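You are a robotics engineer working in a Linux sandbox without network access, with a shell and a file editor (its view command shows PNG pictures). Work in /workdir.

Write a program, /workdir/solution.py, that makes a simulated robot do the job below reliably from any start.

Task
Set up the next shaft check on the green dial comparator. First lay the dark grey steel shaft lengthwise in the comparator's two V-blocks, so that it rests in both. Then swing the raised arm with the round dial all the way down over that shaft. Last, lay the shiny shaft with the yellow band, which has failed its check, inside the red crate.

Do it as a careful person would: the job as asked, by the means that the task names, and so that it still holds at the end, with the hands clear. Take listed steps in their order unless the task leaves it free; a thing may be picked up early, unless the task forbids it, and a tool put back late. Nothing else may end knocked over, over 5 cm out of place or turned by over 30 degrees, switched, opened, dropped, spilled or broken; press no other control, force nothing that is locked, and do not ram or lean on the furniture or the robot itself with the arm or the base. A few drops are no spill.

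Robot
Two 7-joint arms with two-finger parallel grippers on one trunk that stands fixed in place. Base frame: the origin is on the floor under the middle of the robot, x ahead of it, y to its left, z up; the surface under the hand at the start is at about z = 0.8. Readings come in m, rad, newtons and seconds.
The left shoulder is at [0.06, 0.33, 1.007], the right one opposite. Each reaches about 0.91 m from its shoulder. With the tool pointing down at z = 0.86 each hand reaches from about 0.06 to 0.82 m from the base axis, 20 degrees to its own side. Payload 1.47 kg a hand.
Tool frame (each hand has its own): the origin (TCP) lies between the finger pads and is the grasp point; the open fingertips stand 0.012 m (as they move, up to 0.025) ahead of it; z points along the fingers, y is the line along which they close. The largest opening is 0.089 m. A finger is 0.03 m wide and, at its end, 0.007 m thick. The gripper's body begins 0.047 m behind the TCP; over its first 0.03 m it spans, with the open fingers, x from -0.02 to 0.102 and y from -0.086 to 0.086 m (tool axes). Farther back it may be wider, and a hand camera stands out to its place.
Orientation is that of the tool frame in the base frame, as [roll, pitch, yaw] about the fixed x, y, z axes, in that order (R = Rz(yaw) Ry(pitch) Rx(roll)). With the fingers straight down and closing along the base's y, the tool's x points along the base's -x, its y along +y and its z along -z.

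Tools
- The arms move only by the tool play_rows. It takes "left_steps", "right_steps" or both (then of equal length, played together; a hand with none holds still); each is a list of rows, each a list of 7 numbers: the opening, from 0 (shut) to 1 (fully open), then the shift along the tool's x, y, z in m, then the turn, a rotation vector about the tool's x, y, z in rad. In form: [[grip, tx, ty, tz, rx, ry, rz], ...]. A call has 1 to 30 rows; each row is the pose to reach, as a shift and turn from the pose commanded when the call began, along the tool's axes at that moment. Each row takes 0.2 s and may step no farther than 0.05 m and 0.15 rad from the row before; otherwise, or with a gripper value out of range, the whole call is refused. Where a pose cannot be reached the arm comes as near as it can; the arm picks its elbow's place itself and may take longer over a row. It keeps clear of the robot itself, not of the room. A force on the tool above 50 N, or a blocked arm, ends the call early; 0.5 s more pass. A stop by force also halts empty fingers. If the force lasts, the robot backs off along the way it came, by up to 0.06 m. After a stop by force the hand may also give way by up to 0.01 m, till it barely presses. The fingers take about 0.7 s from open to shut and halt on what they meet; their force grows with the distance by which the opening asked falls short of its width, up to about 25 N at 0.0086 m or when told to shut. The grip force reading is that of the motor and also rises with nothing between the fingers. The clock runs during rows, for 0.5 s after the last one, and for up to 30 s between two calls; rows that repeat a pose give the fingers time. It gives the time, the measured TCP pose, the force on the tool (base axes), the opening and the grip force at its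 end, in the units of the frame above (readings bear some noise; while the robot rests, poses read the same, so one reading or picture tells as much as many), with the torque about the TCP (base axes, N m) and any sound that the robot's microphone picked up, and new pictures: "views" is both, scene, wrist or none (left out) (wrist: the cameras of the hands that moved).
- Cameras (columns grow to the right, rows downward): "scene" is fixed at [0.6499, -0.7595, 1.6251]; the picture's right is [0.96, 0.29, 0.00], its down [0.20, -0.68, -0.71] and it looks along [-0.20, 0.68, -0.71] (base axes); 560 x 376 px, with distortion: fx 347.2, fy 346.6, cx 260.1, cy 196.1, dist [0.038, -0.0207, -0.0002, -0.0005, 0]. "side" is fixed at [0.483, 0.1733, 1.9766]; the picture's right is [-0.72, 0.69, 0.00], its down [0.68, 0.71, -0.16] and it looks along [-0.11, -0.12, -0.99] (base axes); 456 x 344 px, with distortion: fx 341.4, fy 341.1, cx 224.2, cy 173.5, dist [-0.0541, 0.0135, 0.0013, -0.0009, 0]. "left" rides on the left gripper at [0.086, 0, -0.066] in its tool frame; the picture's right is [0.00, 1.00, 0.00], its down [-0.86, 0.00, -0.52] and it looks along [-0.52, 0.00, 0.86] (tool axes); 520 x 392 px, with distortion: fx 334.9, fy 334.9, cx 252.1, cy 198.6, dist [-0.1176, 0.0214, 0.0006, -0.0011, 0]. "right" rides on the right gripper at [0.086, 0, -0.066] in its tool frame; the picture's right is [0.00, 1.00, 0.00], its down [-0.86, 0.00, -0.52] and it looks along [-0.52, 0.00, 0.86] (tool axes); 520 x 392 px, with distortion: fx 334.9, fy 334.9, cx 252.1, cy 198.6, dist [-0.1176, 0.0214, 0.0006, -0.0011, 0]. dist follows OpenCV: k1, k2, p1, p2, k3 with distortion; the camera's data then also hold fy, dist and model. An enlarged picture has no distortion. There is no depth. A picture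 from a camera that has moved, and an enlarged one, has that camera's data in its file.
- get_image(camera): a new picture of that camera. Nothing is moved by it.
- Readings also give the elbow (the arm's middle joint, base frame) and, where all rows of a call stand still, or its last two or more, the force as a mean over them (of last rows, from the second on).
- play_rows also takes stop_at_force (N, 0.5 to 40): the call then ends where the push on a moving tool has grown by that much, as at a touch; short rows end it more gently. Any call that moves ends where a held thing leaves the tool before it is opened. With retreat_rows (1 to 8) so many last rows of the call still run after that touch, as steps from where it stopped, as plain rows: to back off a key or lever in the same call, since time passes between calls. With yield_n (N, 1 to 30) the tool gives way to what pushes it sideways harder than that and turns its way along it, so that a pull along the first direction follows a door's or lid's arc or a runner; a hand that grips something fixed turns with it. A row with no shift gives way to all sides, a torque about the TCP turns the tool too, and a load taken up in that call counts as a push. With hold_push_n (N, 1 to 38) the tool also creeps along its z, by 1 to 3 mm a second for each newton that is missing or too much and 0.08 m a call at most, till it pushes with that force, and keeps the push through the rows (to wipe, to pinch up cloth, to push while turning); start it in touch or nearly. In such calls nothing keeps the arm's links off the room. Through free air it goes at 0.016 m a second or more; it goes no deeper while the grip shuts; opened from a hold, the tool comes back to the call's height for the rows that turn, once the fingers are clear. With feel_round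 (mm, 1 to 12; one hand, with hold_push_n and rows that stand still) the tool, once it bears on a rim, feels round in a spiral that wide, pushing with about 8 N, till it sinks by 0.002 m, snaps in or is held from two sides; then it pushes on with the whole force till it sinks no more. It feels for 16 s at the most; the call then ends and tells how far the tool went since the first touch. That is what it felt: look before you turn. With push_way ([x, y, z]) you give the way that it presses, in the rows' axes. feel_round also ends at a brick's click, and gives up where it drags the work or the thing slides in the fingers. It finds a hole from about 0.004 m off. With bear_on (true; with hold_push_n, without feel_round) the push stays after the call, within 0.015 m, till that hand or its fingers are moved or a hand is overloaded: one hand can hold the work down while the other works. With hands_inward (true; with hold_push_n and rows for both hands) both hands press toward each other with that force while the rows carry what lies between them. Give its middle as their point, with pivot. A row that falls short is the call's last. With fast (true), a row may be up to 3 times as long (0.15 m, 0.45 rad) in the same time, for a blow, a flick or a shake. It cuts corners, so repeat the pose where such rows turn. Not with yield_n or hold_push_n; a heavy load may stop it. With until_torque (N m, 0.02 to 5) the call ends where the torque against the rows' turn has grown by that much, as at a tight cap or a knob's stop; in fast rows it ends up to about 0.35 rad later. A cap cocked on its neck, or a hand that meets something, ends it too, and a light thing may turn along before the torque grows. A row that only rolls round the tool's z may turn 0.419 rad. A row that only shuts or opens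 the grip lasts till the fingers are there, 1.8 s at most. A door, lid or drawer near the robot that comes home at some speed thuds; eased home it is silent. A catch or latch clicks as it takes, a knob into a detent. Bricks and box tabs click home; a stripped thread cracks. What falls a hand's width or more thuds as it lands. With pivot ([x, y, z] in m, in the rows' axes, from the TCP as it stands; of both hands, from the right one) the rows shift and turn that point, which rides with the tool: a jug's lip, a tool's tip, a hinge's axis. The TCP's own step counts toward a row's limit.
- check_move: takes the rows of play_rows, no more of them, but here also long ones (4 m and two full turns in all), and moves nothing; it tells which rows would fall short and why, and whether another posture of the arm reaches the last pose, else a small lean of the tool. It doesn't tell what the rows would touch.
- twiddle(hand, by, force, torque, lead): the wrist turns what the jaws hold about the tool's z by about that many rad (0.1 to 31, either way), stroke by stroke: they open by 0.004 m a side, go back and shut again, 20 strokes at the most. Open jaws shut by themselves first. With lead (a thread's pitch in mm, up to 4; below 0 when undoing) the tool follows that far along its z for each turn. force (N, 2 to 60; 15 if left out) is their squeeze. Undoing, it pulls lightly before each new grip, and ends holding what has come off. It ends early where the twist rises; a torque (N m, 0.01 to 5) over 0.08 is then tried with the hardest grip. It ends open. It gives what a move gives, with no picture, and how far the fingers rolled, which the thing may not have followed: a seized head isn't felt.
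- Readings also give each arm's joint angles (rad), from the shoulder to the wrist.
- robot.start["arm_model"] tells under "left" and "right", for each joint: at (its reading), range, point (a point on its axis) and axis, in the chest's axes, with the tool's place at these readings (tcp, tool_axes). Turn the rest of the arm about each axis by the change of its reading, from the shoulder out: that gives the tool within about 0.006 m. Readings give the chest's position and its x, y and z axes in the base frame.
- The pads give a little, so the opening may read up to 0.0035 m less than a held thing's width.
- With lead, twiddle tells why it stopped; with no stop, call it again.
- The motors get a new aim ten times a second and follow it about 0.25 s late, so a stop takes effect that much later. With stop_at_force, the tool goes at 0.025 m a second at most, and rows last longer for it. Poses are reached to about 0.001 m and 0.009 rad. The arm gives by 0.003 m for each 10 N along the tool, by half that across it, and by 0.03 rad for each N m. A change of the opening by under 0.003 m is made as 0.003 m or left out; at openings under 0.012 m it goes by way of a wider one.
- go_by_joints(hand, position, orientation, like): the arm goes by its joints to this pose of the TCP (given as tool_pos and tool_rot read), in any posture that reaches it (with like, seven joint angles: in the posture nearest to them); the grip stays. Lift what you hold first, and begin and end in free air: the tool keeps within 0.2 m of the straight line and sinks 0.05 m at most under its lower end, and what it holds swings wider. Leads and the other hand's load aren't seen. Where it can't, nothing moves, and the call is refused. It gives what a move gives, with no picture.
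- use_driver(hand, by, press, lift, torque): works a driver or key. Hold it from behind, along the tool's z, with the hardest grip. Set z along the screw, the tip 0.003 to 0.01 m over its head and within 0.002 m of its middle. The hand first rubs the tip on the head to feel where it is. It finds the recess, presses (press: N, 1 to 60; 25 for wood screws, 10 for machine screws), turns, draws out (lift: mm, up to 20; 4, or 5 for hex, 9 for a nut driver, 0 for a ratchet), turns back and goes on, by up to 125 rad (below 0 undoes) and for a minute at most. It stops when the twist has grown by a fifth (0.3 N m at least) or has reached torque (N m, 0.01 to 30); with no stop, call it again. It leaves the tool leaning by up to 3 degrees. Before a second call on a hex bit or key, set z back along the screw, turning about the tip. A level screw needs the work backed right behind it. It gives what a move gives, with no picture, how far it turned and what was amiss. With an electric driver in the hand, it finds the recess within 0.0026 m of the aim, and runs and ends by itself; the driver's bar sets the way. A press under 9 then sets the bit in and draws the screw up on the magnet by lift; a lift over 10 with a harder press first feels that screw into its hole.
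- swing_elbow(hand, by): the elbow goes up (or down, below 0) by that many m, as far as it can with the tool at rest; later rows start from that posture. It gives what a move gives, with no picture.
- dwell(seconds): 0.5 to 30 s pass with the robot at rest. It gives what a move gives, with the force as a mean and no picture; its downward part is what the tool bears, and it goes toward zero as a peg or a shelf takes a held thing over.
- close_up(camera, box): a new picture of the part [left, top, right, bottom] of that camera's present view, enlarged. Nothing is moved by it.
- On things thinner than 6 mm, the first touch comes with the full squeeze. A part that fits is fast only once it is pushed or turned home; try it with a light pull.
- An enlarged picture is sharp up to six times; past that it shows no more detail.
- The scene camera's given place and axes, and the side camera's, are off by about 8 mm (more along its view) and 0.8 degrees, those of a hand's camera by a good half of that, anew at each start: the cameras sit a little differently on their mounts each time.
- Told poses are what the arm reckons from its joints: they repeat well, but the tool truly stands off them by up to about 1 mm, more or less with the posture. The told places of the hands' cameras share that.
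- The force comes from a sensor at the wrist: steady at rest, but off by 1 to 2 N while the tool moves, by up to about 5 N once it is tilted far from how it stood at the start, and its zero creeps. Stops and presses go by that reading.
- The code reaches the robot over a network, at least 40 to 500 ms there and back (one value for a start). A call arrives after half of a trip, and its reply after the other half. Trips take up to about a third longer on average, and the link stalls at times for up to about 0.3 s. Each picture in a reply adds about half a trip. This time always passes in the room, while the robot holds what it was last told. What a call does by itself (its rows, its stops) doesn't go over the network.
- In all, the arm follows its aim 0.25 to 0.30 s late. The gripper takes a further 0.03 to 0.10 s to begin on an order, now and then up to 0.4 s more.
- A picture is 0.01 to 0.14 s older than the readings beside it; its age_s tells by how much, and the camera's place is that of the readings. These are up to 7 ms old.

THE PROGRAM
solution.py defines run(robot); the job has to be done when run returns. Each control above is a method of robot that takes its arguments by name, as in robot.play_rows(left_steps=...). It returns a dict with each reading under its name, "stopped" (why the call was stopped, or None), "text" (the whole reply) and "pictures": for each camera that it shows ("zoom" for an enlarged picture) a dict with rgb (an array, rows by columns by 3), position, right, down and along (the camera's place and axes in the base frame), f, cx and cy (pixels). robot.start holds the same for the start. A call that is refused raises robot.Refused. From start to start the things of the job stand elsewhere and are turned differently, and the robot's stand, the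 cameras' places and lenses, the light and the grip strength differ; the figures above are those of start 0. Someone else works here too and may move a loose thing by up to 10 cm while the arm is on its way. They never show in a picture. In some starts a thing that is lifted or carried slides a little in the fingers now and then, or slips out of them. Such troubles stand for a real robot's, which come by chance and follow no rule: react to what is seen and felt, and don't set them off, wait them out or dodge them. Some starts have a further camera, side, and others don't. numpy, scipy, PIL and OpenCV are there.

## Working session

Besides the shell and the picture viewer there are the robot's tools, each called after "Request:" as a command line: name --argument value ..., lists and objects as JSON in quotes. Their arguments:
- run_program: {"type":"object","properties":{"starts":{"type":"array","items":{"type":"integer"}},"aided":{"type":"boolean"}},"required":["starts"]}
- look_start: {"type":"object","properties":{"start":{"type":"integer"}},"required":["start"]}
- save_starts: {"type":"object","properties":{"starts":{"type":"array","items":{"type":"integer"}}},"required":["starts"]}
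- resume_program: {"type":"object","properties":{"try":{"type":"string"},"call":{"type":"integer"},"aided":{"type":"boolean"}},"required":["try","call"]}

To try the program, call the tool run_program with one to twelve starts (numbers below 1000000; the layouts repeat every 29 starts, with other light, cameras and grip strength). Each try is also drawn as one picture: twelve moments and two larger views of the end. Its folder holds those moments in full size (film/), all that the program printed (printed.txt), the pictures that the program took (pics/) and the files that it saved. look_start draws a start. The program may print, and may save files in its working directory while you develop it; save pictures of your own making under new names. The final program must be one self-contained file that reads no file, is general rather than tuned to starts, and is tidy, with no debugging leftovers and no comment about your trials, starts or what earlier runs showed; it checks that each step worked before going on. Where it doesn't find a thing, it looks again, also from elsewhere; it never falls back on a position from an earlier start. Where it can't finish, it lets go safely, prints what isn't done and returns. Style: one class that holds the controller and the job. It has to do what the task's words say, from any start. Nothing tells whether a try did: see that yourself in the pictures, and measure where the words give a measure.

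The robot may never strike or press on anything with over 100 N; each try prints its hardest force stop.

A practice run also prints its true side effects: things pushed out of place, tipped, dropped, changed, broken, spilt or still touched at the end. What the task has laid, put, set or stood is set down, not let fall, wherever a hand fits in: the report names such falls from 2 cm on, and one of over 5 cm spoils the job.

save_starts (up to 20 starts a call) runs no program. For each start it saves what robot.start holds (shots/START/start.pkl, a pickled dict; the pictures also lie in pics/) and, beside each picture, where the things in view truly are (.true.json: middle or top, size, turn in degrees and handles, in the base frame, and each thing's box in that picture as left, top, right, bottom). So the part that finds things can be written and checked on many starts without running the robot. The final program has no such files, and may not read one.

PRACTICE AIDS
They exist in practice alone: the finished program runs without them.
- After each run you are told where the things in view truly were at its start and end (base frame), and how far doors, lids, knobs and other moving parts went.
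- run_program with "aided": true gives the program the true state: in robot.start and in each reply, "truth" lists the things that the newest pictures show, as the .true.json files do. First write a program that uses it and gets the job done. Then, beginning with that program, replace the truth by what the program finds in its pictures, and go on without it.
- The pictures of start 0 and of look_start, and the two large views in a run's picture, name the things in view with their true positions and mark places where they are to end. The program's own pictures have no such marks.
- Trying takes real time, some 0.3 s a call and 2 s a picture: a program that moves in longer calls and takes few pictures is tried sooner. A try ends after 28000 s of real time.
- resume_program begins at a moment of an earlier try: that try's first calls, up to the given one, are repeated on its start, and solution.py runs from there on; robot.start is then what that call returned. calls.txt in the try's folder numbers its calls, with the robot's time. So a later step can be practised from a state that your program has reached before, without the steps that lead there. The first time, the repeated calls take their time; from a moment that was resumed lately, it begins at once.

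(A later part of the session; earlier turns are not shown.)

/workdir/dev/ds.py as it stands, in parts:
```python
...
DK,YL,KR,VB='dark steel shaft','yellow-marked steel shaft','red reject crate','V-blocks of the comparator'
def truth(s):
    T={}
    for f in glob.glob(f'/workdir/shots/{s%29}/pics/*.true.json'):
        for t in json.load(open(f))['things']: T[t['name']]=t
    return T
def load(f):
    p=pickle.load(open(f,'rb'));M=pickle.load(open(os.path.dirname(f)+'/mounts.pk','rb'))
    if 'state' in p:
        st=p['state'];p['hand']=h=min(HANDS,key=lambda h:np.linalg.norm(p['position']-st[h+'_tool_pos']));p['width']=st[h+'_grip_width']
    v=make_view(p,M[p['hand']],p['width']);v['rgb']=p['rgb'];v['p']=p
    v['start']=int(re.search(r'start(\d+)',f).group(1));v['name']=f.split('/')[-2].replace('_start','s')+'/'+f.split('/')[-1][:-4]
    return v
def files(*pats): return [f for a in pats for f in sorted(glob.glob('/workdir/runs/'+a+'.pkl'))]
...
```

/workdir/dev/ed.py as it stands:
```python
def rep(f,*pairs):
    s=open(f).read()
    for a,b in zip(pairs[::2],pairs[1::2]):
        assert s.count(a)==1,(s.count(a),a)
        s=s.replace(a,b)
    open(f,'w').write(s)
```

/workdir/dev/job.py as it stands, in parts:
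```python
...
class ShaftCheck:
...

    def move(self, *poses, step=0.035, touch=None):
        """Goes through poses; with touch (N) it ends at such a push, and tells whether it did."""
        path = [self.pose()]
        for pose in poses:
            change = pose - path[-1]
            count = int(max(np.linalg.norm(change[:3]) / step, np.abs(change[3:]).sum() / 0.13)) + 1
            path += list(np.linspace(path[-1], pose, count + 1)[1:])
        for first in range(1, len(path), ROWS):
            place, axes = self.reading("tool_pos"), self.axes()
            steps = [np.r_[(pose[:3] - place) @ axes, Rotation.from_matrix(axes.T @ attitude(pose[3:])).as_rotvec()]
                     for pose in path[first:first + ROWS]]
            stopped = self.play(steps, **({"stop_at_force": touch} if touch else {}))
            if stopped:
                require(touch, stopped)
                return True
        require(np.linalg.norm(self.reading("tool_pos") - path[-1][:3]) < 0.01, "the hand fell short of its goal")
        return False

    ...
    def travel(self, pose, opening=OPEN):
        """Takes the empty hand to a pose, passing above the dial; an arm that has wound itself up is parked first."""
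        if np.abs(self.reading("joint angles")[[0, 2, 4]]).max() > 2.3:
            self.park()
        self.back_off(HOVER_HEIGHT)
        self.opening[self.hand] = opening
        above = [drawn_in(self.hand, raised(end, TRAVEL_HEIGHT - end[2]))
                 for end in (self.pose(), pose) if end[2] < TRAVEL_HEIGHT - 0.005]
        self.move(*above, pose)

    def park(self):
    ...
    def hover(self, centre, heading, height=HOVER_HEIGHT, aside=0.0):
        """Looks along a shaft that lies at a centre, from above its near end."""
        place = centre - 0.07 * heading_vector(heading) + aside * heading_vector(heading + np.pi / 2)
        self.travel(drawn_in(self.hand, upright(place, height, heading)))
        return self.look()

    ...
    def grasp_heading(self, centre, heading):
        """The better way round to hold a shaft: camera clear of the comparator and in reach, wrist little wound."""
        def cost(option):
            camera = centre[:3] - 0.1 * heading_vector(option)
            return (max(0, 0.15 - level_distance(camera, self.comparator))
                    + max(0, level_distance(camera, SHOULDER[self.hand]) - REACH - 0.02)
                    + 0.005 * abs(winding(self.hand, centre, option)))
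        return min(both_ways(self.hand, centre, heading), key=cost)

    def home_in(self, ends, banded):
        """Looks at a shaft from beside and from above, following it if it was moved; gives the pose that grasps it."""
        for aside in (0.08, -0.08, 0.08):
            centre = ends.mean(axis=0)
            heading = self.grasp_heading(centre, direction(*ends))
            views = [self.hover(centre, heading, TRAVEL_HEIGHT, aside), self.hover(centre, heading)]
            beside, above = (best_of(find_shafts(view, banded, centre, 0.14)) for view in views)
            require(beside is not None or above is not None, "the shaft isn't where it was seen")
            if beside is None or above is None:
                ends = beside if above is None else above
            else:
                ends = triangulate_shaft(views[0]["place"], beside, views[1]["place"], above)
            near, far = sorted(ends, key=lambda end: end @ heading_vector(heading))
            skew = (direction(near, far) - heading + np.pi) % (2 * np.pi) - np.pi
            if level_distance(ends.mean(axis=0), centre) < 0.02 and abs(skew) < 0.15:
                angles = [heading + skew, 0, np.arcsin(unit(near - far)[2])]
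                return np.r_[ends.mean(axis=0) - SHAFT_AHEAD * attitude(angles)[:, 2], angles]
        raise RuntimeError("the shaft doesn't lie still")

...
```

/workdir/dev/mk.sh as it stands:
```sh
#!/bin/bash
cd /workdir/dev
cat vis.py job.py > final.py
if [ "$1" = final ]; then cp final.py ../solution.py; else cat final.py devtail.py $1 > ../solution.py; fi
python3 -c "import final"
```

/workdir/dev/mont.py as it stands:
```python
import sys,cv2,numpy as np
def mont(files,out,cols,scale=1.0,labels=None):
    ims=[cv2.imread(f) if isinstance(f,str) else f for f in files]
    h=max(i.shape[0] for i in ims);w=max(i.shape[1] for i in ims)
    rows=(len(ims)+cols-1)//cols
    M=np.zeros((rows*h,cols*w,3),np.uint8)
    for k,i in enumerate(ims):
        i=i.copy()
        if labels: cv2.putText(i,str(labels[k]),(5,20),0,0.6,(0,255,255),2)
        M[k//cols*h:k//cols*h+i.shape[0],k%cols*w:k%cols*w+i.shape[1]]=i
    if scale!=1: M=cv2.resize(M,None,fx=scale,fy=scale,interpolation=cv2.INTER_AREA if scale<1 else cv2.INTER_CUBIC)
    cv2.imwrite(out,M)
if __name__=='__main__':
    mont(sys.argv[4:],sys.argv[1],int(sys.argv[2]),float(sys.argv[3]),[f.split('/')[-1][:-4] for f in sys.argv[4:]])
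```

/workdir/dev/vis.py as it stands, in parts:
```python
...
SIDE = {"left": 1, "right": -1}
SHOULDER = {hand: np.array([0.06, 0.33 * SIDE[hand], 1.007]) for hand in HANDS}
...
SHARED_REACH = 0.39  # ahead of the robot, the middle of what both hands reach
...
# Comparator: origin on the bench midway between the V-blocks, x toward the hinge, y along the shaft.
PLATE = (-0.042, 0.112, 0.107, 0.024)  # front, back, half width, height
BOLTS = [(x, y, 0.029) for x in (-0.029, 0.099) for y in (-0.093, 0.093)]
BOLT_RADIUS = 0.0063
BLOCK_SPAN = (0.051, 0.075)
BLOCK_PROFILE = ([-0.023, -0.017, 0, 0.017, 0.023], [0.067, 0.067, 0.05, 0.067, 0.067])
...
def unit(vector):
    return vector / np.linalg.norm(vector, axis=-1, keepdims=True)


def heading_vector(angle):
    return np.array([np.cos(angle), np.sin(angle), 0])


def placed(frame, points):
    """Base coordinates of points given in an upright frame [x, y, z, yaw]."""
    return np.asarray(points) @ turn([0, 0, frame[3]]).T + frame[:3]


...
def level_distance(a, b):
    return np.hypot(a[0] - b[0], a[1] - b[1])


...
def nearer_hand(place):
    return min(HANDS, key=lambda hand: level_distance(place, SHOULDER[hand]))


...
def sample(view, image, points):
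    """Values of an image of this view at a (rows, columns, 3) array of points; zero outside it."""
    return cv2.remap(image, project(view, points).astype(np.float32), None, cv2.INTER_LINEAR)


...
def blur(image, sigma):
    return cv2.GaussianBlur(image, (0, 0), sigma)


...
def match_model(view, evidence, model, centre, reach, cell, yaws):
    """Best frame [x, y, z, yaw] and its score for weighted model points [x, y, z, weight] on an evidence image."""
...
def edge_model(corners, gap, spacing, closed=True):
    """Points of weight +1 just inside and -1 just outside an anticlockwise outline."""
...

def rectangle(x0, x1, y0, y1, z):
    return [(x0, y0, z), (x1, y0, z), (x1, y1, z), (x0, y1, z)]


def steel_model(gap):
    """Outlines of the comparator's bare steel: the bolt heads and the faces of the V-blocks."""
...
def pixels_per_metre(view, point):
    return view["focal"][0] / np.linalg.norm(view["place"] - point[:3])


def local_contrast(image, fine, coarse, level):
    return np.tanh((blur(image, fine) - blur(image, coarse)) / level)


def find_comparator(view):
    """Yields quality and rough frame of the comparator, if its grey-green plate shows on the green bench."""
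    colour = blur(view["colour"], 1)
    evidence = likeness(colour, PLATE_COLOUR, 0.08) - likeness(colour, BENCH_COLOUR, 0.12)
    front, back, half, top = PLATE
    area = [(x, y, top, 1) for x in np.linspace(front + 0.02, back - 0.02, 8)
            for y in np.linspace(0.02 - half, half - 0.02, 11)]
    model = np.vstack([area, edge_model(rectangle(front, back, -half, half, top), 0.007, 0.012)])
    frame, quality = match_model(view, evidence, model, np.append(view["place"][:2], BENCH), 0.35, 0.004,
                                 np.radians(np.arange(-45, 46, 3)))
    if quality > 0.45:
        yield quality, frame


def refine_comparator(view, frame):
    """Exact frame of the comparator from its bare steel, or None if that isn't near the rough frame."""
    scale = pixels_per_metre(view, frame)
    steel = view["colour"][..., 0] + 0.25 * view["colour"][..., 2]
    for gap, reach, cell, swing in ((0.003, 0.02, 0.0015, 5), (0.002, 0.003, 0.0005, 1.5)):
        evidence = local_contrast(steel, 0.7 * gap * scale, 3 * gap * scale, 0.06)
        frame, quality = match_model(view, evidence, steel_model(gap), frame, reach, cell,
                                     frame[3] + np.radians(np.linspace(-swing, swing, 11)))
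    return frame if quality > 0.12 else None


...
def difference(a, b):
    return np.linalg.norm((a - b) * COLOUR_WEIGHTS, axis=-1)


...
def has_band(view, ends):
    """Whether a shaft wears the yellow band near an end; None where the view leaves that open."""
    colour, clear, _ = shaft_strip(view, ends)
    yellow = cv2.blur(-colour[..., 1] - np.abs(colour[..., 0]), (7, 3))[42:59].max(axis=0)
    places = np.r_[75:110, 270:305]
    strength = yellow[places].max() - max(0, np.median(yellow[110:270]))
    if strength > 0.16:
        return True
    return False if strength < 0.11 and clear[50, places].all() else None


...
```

View /workdir/dev/o.png

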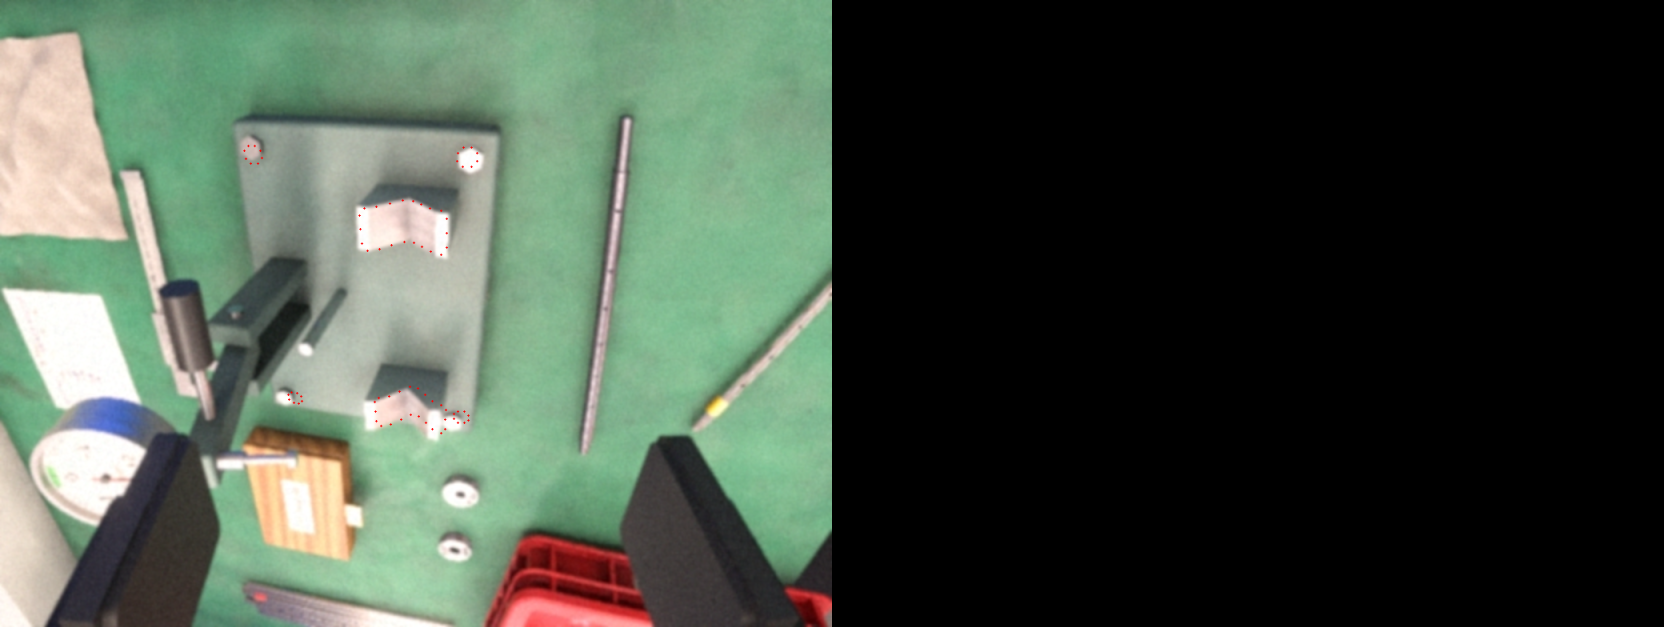

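```bash
cd /workdir/dev && cat > t13.py <<'E'
from ds import *
from multiprocessing import Pool
def outlines():
    profile = list(zip(*BLOCK_PROFILE))
    o = [np.array([np.add(bolt, BOLT_RADIUS * heading_vector(angle)) for angle in np.arange(8) * np.pi / 4]) for bolt in BOLTS]
    for y0, y1 in (BLOCK_SPAN, (-BLOCK_SPAN[1], -BLOCK_SPAN[0])):
        o.append(np.array([(x, y0, z) for x, z in profile] + [(x, y1, z) for x, z in profile[::-1]]))
    return o
def ref(view,frame,mode):
    scale = pixels_per_metre(view, frame)
    steel = view["colour"][..., 0] + 0.25 * view["colour"][..., 2]
    stages=((0.003, 0.02, 0.0015, 5), (0.002, 0.003, 0.0005, 1.5))
    if 'three' in mode: stages=((0.003, 0.02, 0.0015, 5), (0.002, 0.006, 0.0007, 4), (0.0015, 0.002, 0.0003, 1))
    if 'fine' in mode: stages=((0.002, 0.02, 0.001, 4), (0.0015, 0.002, 0.0003, 1))
    for gap, reach, cell, swing in stages:
        evidence = local_contrast(steel, 0.7 * gap * scale, 3 * gap * scale, 0.12 if 'lev' in mode else 0.06)
        frame, quality = match_model(view, evidence, steel_model(gap), frame, reach, cell, frame[3] + np.radians(np.linspace(-swing, swing, 11)))
    return frame,quality
modes=['','three','fine','lev','three lev','fine lev']
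def one(f):
    v=load(f);V=truth(v['start'])[VB]['top']
    rng=np.random.default_rng(v['start']);r=np.array([V[0]-.005+rng.normal()*.003,V[1]+rng.normal()*.003,.8,rng.uniform(-.03,.03)])
    o=[]
    for m in modes:
        fr,q=ref(v,r,m);o.append(np.r_[(fr[:2]-V[:2])*1e3,np.degrees(fr[3]),q])
    return o
if __name__=='__main__':
    fs=files('00[89]*/*inspect','01*/*inspect')
    R=np.array(Pool().map(one,fs))
    for i,m in enumerate(modes):
        E=R[:,i];w=np.argsort(-np.abs(E[:,2]))[:3]
        print(f'{m:10}',E.mean(0),E.std(0),np.abs(E).max(0),E[:,3].min(),[fs[k][-26:-12]+'%.1f'%E[k,2] for k in w])
E
nproc; time python3 t13.py
```

```text
2
           [-0.549 -0.865  0.237  0.308] [0.963 0.985 0.423 0.045] [3.069 3.393 1.455 0.42 ] 0.2176727997629266 ['2_start5816/041.5', '2_start5816/091.2', '09_start101/041.1']
three      [-0.244 -1.41   0.168  0.246] [1.208 0.915 0.462 0.037] [2.869 3.793 1.755 0.347] 0.17632141866182027 ['2_start5816/041.8', '008_start59/09-1.5', '_start14519/041.1']
fine       [-0.289 -1.435  0.204  0.246] [1.213 0.906 0.501 0.038] [3.069 3.793 1.755 0.347] 0.17580393741005346 ['2_start5816/041.8', '_start11618/041.5', '008_start59/09-1.5']
lev        [ 0.013 -0.804  0.097  0.22 ] [0.979 0.977 0.352 0.035] [2.775 3.393 1.455 0.308] 0.15441437771445826 ['2_start5816/041.5', '008_start59/04-0.9', '008_start58/09-0.9']
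three lev  [ 0.381 -1.318 -0.007  0.163] [1.234 1.028 0.428 0.027] [2.875 3.893 1.755 0.24 ] 0.1144489238136693 ['2_start5816/041.8', '_start14519/041.1', '008_start58/09-0.9']
fine lev   [ 0.394 -1.296 -0.01   0.163] [1.218 0.991 0.451 0.027] [2.917 3.793 2.155 0.24 ] 0.11420726776123047 ['2_start5816/042.2', '008_start58/09-0.9', '009_start96/09-0.8']
real	2m21.649s
user	3m38.696s
sys	0m45.341s
```

```bash
cd /workdir/dev && cat > t13.py <<'E'
from ds import *
from multiprocessing import Pool
def coarse(view,frame):
    scale = pixels_per_metre(view, frame)
    steel = view["colour"][..., 0] + 0.25 * view["colour"][..., 2]
    gap=.003
    evidence = local_contrast(steel, 0.7 * gap * scale, 3 * gap * scale, 0.08)
    return match_model(view, evidence, steel_model(gap), frame, .02, .0015, frame[3] + np.radians(np.linspace(-5, 5, 11)))
def fine(view,frame,mode):
    front, back, half, top = PLATE
    colour=blur(view['colour'],.8)
    lev=.4 if 'hi' in mode else .2
    for gap,step in ((.002,.0015),(.0012,.0004)) if 'g' in mode else ((.0015,.0015),(.0015,.0004)):
        model=steel_model(gap)
        if 'plate' in mode: model=np.vstack([model,edge_model(rectangle(front, back, -half, half, top),gap,.012)])
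        frames=frame+np.mgrid[-4:5,-4:5,0:1,-4:5].reshape(4,-1).T*step*np.array([1,1,1,10])
        c=sample(view,colour,np.array([placed(f,model[:,:3]) for f in frames]))
        s=np.tanh(difference(c[:,::2],c[:,1::2])/lev).mean(1)
        frame=frames[s.argmax()]
    return frame,s.max()
modes=['c','','plate','hi','plate hi','plate g']
def one(f):
    v=load(f);V=truth(v['start'])[VB]['top']
    rng=np.random.default_rng(v['start']);r=np.array([V[0]-.005+rng.normal()*.003,V[1]+rng.normal()*.003,.8,rng.uniform(-.03,.03)])
    o=[];c=coarse(v,r)
    for m in modes:
        fr,q=c if m=='c' else fine(v,c[0],m);o.append(np.r_[(fr[:2]-V[:2])*1e3,np.degrees(fr[3]),q])
    return o
if __name__=='__main__':
    fs=files('00[89]*/*inspect','01*/*inspect')
    R=np.array(Pool().map(one,fs))
    for i,m in enumerate(modes):
        E=R[:,i];w=np.argsort(-np.abs(E[:,2]))[:3]
        print(f'{m:10}',E.mean(0),E.std(0),np.abs(E).max(0),E[:,3].min().round(2),[fs[k][-22:-12]+':%.1f'%E[k,2] for k in w])
E
time OMP_NUM_THREADS=1 OPENBLAS_NUM_THREADS=1 python3 t13.py
```

```text
c          [-0.382 -0.343  0.153  0.333] [1.04  1.104 0.752 0.046] [2.823 2.893 1.445 0.434] 0.24 ['art5816/10:-1.4', 'art2915/10:1.4', 'start59/09:-1.3']
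           [-0.172 -1.287  0.06   0.372] [0.964 0.906 0.484 0.033] [2.969 3.693 2.351 0.455] 0.31 ['tart127/22:-2.4', 'art5816/04:1.0', 'art2915/08:0.8']
plate      [-1.441 -1.461  0.458  0.387] [0.843 0.902 0.278 0.023] [3.669 3.993 1.248 0.448] 0.35 ['art2915/04:1.2', 'art2915/08:1.0', 'start64/08:1.0']
hi         [-0.186 -1.504  0.136  0.204] [1.142 0.923 0.563 0.02 ] [3.817 3.993 2.675 0.258] 0.16 ['art5816/04:2.7', 'tart127/22:-2.4', 'start96/04:-1.6']
plate hi   [-1.635 -1.652  0.511  0.213] [0.852 0.889 0.297 0.015] [4.069 4.393 1.131 0.251] 0.19 ['rt11618/04:1.1', 'start84/08:1.1', 'art2915/04:1.0']
plate g    [-1.682 -1.601  0.439  0.33 ] [0.728 0.879 0.242 0.021] [3.769 4.093 1.019 0.383] 0.29 ['art2915/08:1.0', 'art5816/04:1.0', 'rt11618/04:1.0']
real	0m23.686s
user	0m36.421s
sys	0m6.171s
```

```bash
cd /workdir/dev && cat > t14.py <<'E'
from ds import *
fs=files('00[89]*/04*inspect','01*/04*inspect')
offs=np.arange(-8,8.1,.5)*1e-3
front, back, half, top = PLATE
R=np.array(rectangle(front, back, -half, half, top))
S=[]
for f in fs:
    v=load(f);V=truth(v['start'])[VB]['top'];fr=np.r_[V[:2],.8,0];colour=blur(v['colour'],.8);s=[]
    for a,b in zip(R,np.roll(R,-1,0)):
      for lo,hi in ((.05,.5),(.5,.95)):
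        inw=unit(np.cross([0,0,1],b-a));P=np.linspace(a+(b-a)*lo,a+(b-a)*hi,20)
        c=[sample(v,colour,placed(fr,P[None]+(offs[:,None,None]+g)*inw)) for g in(.001,-.001)]
        s.append(offs[np.tanh(difference(*c)/.3).mean(1).argmax()]*1e3)
    S.append(s)
print('inward offsets: -y, back, +y, front');print(np.array(S));print(np.median(S,0))
E
python3 t14.py
```

```text
inward offsets: -y, back, +y, front
[[-4.  -4.5 -3.  -8.   0.  -0.5 -2.5 -3.5]
 [-1.5 -5.  -2.  -7.5 -3.  -3.5 -3.  -3.5]
 [-8.  -7.5 -3.  -7.  -0.5 -0.5 -2.5 -2.5]
 [-2.5 -6.5 -2.5 -8.  -2.  -2.  -4.  -3.5]
 [-2.5 -6.5 -1.5 -8.  -1.5 -2.  -3.5 -3. ]
 [-3.5 -3.5 -2.  -8.  -1.5 -1.5 -2.5 -2.5]
 [-1.5 -5.5 -2.5 -7.  -3.  -3.  -3.  -3. ]
 [-2.  -6.5 -2.  -7.5 -1.5 -1.5 -2.5 -2.5]
 [-3.  -3.5 -1.5 -6.5 -1.5 -1.  -4.  -3.5]
 [-2.  -2.5 -2.5 -8.  -2.  -2.5 -2.5 -3. ]
 [-2.  -2.5 -1.  -7.5 -1.5 -2.  -4.  -4. ]
 [-2.  -2.5 -1.5 -6.5 -2.  -2.5 -3.  -3. ]
 [-0.5 -1.   0.  -7.  -2.5 -3.5 -4.5 -5. ]
 [-3.5 -8.  -1.5 -8.  -0.5 -1.  -4.  -4. ]
 [-6.5 -6.5 -2.  -6.  -1.5 -2.  -3.  -3. ]
 [-6.5 -6.5 -2.  -8.  -2.5 -2.5 -4.  -4. ]
 [-2.5 -2.  -2.  -7.5 -2.  -2.  -4.  -3.5]
 [-2.5 -7.  -1.5 -5.5 -1.  -2.  -3.5 -3.5]
 [-3.  -7.  -1.  -8.  -0.5 -1.5 -3.5 -3.5]
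 [-1.5 -5.  -2.5 -7.  -3.5 -2.5 -4.  -3.5]
 [-3.  -3.  -2.  -7.5 -2.5 -2.  -3.5 -3. ]
 [-3.5 -3.5  0.5 -5.5  0.   0.  -5.  -5. ]]
[-2.5 -5.  -2.  -7.5 -1.5 -2.  -3.5 -3.5]
```

```bash
cd /workdir/dev && sed -i 's/^PLATE = (-0.042, 0.112, 0.107, 0.024)/PLATE = (-0.045, 0.115, 0.11, 0.024)/' vis.py && sed -i "s/modes=\[.*/modes=['plate','plate hi','plate g','plate g hi']/" t13.py && OMP_NUM_THREADS=1 OPENBLAS_NUM_THREADS=1 python3 t13.py
```

```text
plate      [-0.537 -0.747  0.081  0.442] [0.619 0.864 0.257 0.026] [2.569 2.724 0.847 0.496] 0.38 ['art2915/09:0.8', 'art2915/08:0.6', 'art2915/04:0.6']
plate hi   [-0.633 -0.918  0.105  0.246] [0.599 0.973 0.219 0.016] [2.169 4.207 0.618 0.28 ] 0.21 ['art2915/04:0.6', 'art2915/09:0.6', 'art2915/08:0.6']
plate g    [-0.666 -0.988  0.127  0.379] [0.577 0.942 0.227 0.023] [2.169 4.307 0.784 0.425] 0.32 ['art5816/04:0.8', 'art2915/04:0.6', 'art2915/08:0.6']
plate g hi [-0.717 -1.166  0.132  0.206] [0.554 1.012 0.227 0.014] [2.169 4.307 0.618 0.233] 0.17 ['art2915/09:0.6', 'art2915/04:0.6', 'art5816/04:0.6']
```

```bash
cd /workdir/dev && cat > e1.py <<'E'
from ed import rep
rep('vis.py','''    """Exact frame of the comparator from its bare steel, or None if that isn't near the rough frame."""
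    scale = pixels_per_metre(view, frame)
    steel = view["colour"][..., 0] + 0.25 * view["colour"][..., 2]
    for gap, reach, cell, swing in ((0.003, 0.02, 0.0015, 5), (0.002, 0.003, 0.0005, 1.5)):
        evidence = local_contrast(steel, 0.7 * gap * scale, 3 * gap * scale, 0.06)
        frame, quality = match_model(view, evidence, steel_model(gap), frame, reach, cell,
                                     frame[3] + np.radians(np.linspace(-swing, swing, 11)))
    return frame if quality > 0.12 else None
''','''    """Exact frame of the comparator from its edges, or None if its bare steel isn't near the rough frame."""
    scale = pixels_per_metre(view, frame)
    steel = view["colour"][..., 0] + 0.25 * view["colour"][..., 2]
    evidence = np.tanh((blur(steel, 0.002 * scale) - blur(steel, 0.009 * scale)) / 0.08)
    frame, quality = match_model(view, evidence, steel_model(0.003), frame, 0.02, 0.0015,
                                 frame[3] + np.radians(np.arange(-5, 6)))
    if quality < 0.15:
        return None
    colour, pairs = blur(view["colour"], 0.8), np.vstack([steel_model(0.0015), plate_model(0.0015)])[:, :3]
    for step in (0.0015, 0.0004):
        frames = frame + np.mgrid[-4:5, -4:5, 0:1, -40:50:10].reshape(4, -1).T * step
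        seen = sample(view, colour, np.array([placed(option, pairs) for option in frames]))
        frame = frames[np.argmax(np.tanh(difference(seen[:, ::2], seen[:, 1::2]) / 0.3).mean(axis=1))]
    return frame
''','''def local_contrast(image, fine, coarse, level):
    return np.tanh((blur(image, fine) - blur(image, coarse)) / level)


''','','''def rectangle(x0, x1, y0, y1, z):
    return [(x0, y0, z), (x1, y0, z), (x1, y1, z), (x0, y1, z)]
''','''def plate_model(gap):
    front, back, half, top = PLATE
    return edge_model([(front, -half, top), (back, -half, top), (back, half, top), (front, half, top)], gap, 0.012)
''','''    model = np.vstack([area, edge_model(rectangle(front, back, -half, half, top), 0.007, 0.012)])
''','''    model = np.vstack([area, plate_model(0.007)])
''','''    if strength > 0.16:
        return True
    return False if strength < 0.11 and''','''    if strength > 0.2:
        return True
    return False if strength < 0.15 and''')
rep('job.py','''    def move(self, *poses, step=0.035, touch=None):''','''    def move(self, *poses, step=0.035, touch=None, leeway=0.01):''',
'''path[-1][:3]) < 0.01, "the hand fell short of its goal")''','''path[-1][:3]) < leeway, "the hand fell short of its goal")''',
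'''        self.move(*above, pose)
''','''        self.move(*above, pose, leeway=0.06)
''',
'''        """The better way round to hold a shaft: camera clear of the comparator and in reach, wrist little wound."""
        def cost(option):
            camera = centre[:3] - 0.1 * heading_vector(option)
            return (max(0, 0.15 - level_distance(camera, self.comparator))
''','''        """The better way round to hold a shaft: with the camera in the open and in reach, the wrist little wound."""
        def cost(option):
            camera = centre[:3] - 0.1 * heading_vector(option)
            return (max(0, 0.15 - level_distance(camera, self.comparator))
                    + max(0, 0.22 - level_distance(camera, SHOULDER[nearer_hand(camera)]))
''',
'''        place = centre - 0.07 * heading_vector(heading) + aside * heading_vector(heading + np.pi / 2)
''','''        across = heading_vector(heading + np.pi / 2)
        across *= np.copysign(aside, across @ ([SHARED_REACH, SIDE[self.hand] * 0.1, 0] - centre))
        place = centre - 0.07 * heading_vector(heading) + across
''',
'''"""Looks along a shaft that lies at a centre, from above its near end."""''','''"""Looks along a shaft that lies at a centre from above its near end, or from the side that is easier to reach."""''',
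'''        for aside in (0.08, -0.08, 0.08):
''','''        for aside in (0.08, 0.06, 0.1):
''')
E
python3 e1.py && ./mk.sh && python3 -c "
from ds import *
for s in range(29):
    T=truth(s);print(s,T[VB]['top'][:2],'D',T[DK]['centre'][:2],T[DK]['yaw'],'Y',T[YL]['centre'][:2],T[YL]['yaw'],'K',T[KR].get('centre',T[KR].get('top'))[:2],T[KR]['yaw'])
print(list(truth(0)))"
```

```text
0 [0.625, -0.18] D [0.384, 0.0] -150.0 Y [0.346, -0.392] 108.0 K [0.389, 0.395] -175.0
1 [0.625, -0.08] D [0.492, -0.108] -79.0 Y [0.394, -0.09] 102.0 K [0.355, 0.25] -100.0
2 [0.575, -0.13] D [0.411, -0.179] -96.0 Y [0.293, -0.154] 109.0 K [0.345, 0.34] 117.0
3 [0.625, -0.13] D [0.506, -0.192] -71.0 Y [0.403, -0.203] -81.0 K [0.391, 0.205] -104.0
4 [0.575, -0.18] D [0.374, -0.301] 95.0 Y [0.457, -0.186] 68.0 K [0.343, 0.27] 72.0
5 [0.625, -0.13] D [0.477, -0.154] 60.0 Y [0.381, -0.125] -95.0 K [0.421, 0.424] -103.0
6 [0.575, -0.13] D [0.459, -0.303] -80.0 Y [0.235, -0.139] 83.0 K [0.371, 0.337] 106.0
7 [0.575, -0.13] D [0.42, -0.081] -122.0 Y [0.365, -0.247] -174.0 K [0.316, 0.199] -95.0
8 [0.625, -0.13] D [0.455, -0.162] 179.0 Y [0.289, -0.231] 86.0 K [0.431, 0.201] 86.0
9 [0.625, -0.13] D [0.325, -0.262] 96.0 Y [0.394, -0.302] 95.0 K [0.452, 0.196] -90.0
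10 [0.575, -0.18] D [0.489, -0.182] 75.0 Y [0.313, -0.307] 107.0 K [0.373, 0.168] 84.0
11 [0.625, -0.18] D [0.361, -0.093] 158.0 Y [0.338, -0.289] -58.0 K [0.394, 0.111] 173.0
12 [0.575, -0.13] D [0.387, -0.063] -65.0 Y [0.232, -0.144] 85.0 K [0.333, 0.233] -91.0
13 [0.625, -0.18] D [0.432, -0.41] -37.0 Y [0.475, -0.142] 53.0 K [0.402, 0.192] 112.0
14 [0.625, -0.13] D [0.438, 0.011] -69.0 Y [0.371, -0.336] 177.0 K [0.379, 0.267] 180.0
15 [0.575, -0.13] D [0.404, -0.078] 84.0 Y [0.297, -0.196] -64.0 K [0.319, 0.383] -106.0
16 [0.625, -0.13] D [0.503, -0.125] -86.0 Y [0.372, -0.153] -112.0 K [0.391, 0.208] -7.0
17 [0.625, -0.18] D [0.507, -0.294] 77.0 Y [0.386, -0.125] 77.0 K [0.388, 0.198] 86.0
18 [0.575, -0.13] D [0.449, -0.219] 63.0 Y [0.293, -0.258] 79.0 K [0.349, 0.409] -117.0
19 [0.575, -0.08] D [0.449, -0.112] -104.0 Y [0.272, -0.158] 62.0 K [0.331, 0.255] -70.0
20 [0.625, -0.13] D [0.438, -0.264] -8.0 Y [0.385, -0.349] 12.0 K [0.358, 0.206] -98.0
21 [0.575, -0.18] D [0.43, -0.185] 105.0 Y [0.272, -0.282] -65.0 K [0.36, 0.15] -90.0
22 [0.575, -0.13] D [0.401, -0.215] -89.0 Y [0.347, -0.223] -96.0 K [0.36, 0.2] -90.0
23 [0.625, -0.13] D [0.516, 0.002] 10.0 Y [0.395, -0.368] 94.0 K [0.395, 0.208] 83.0
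24 [0.625, -0.13] D [0.494, -0.183] 114.0 Y [0.326, -0.207] 84.0 K [0.41, 0.2] -90.0
25 [0.575, -0.08] D [0.457, -0.084] -58.0 Y [0.386, -0.263] 175.0 K [0.347, 0.472] -112.0
26 [0.625, -0.13] D [0.292, -0.206] -91.0 Y [0.546, -0.269] -12.0 K [0.412, 0.367] 108.0
27 [0.625, -0.13] D [0.466, -0.155] 89.0 Y [0.348, -0.264] -68.0 K [0.387, 0.151] -8.0
28 [0.625, -0.18] D [0.467, -0.341] 49.0 Y [0.333, -0.129] 50.0 K [0.396, 0.188] 100.0
['dark steel shaft', 'V-blocks of the comparator', 'dial arm', 'yellow-marked steel shaft', 'red reject crate', 'dial plunger']
```

```bash
python3 -c "
import random
random.seed(5)
print([29*random.randrange(30,34000)+l for l in (2,3,5,8,10,12,21,24,27,28,19,23)])"
```

```text
[486332, 682257, 55975, 885813, 474189, 99424, 298982, 216045, 707482, 892358, 469500, 724530]
```

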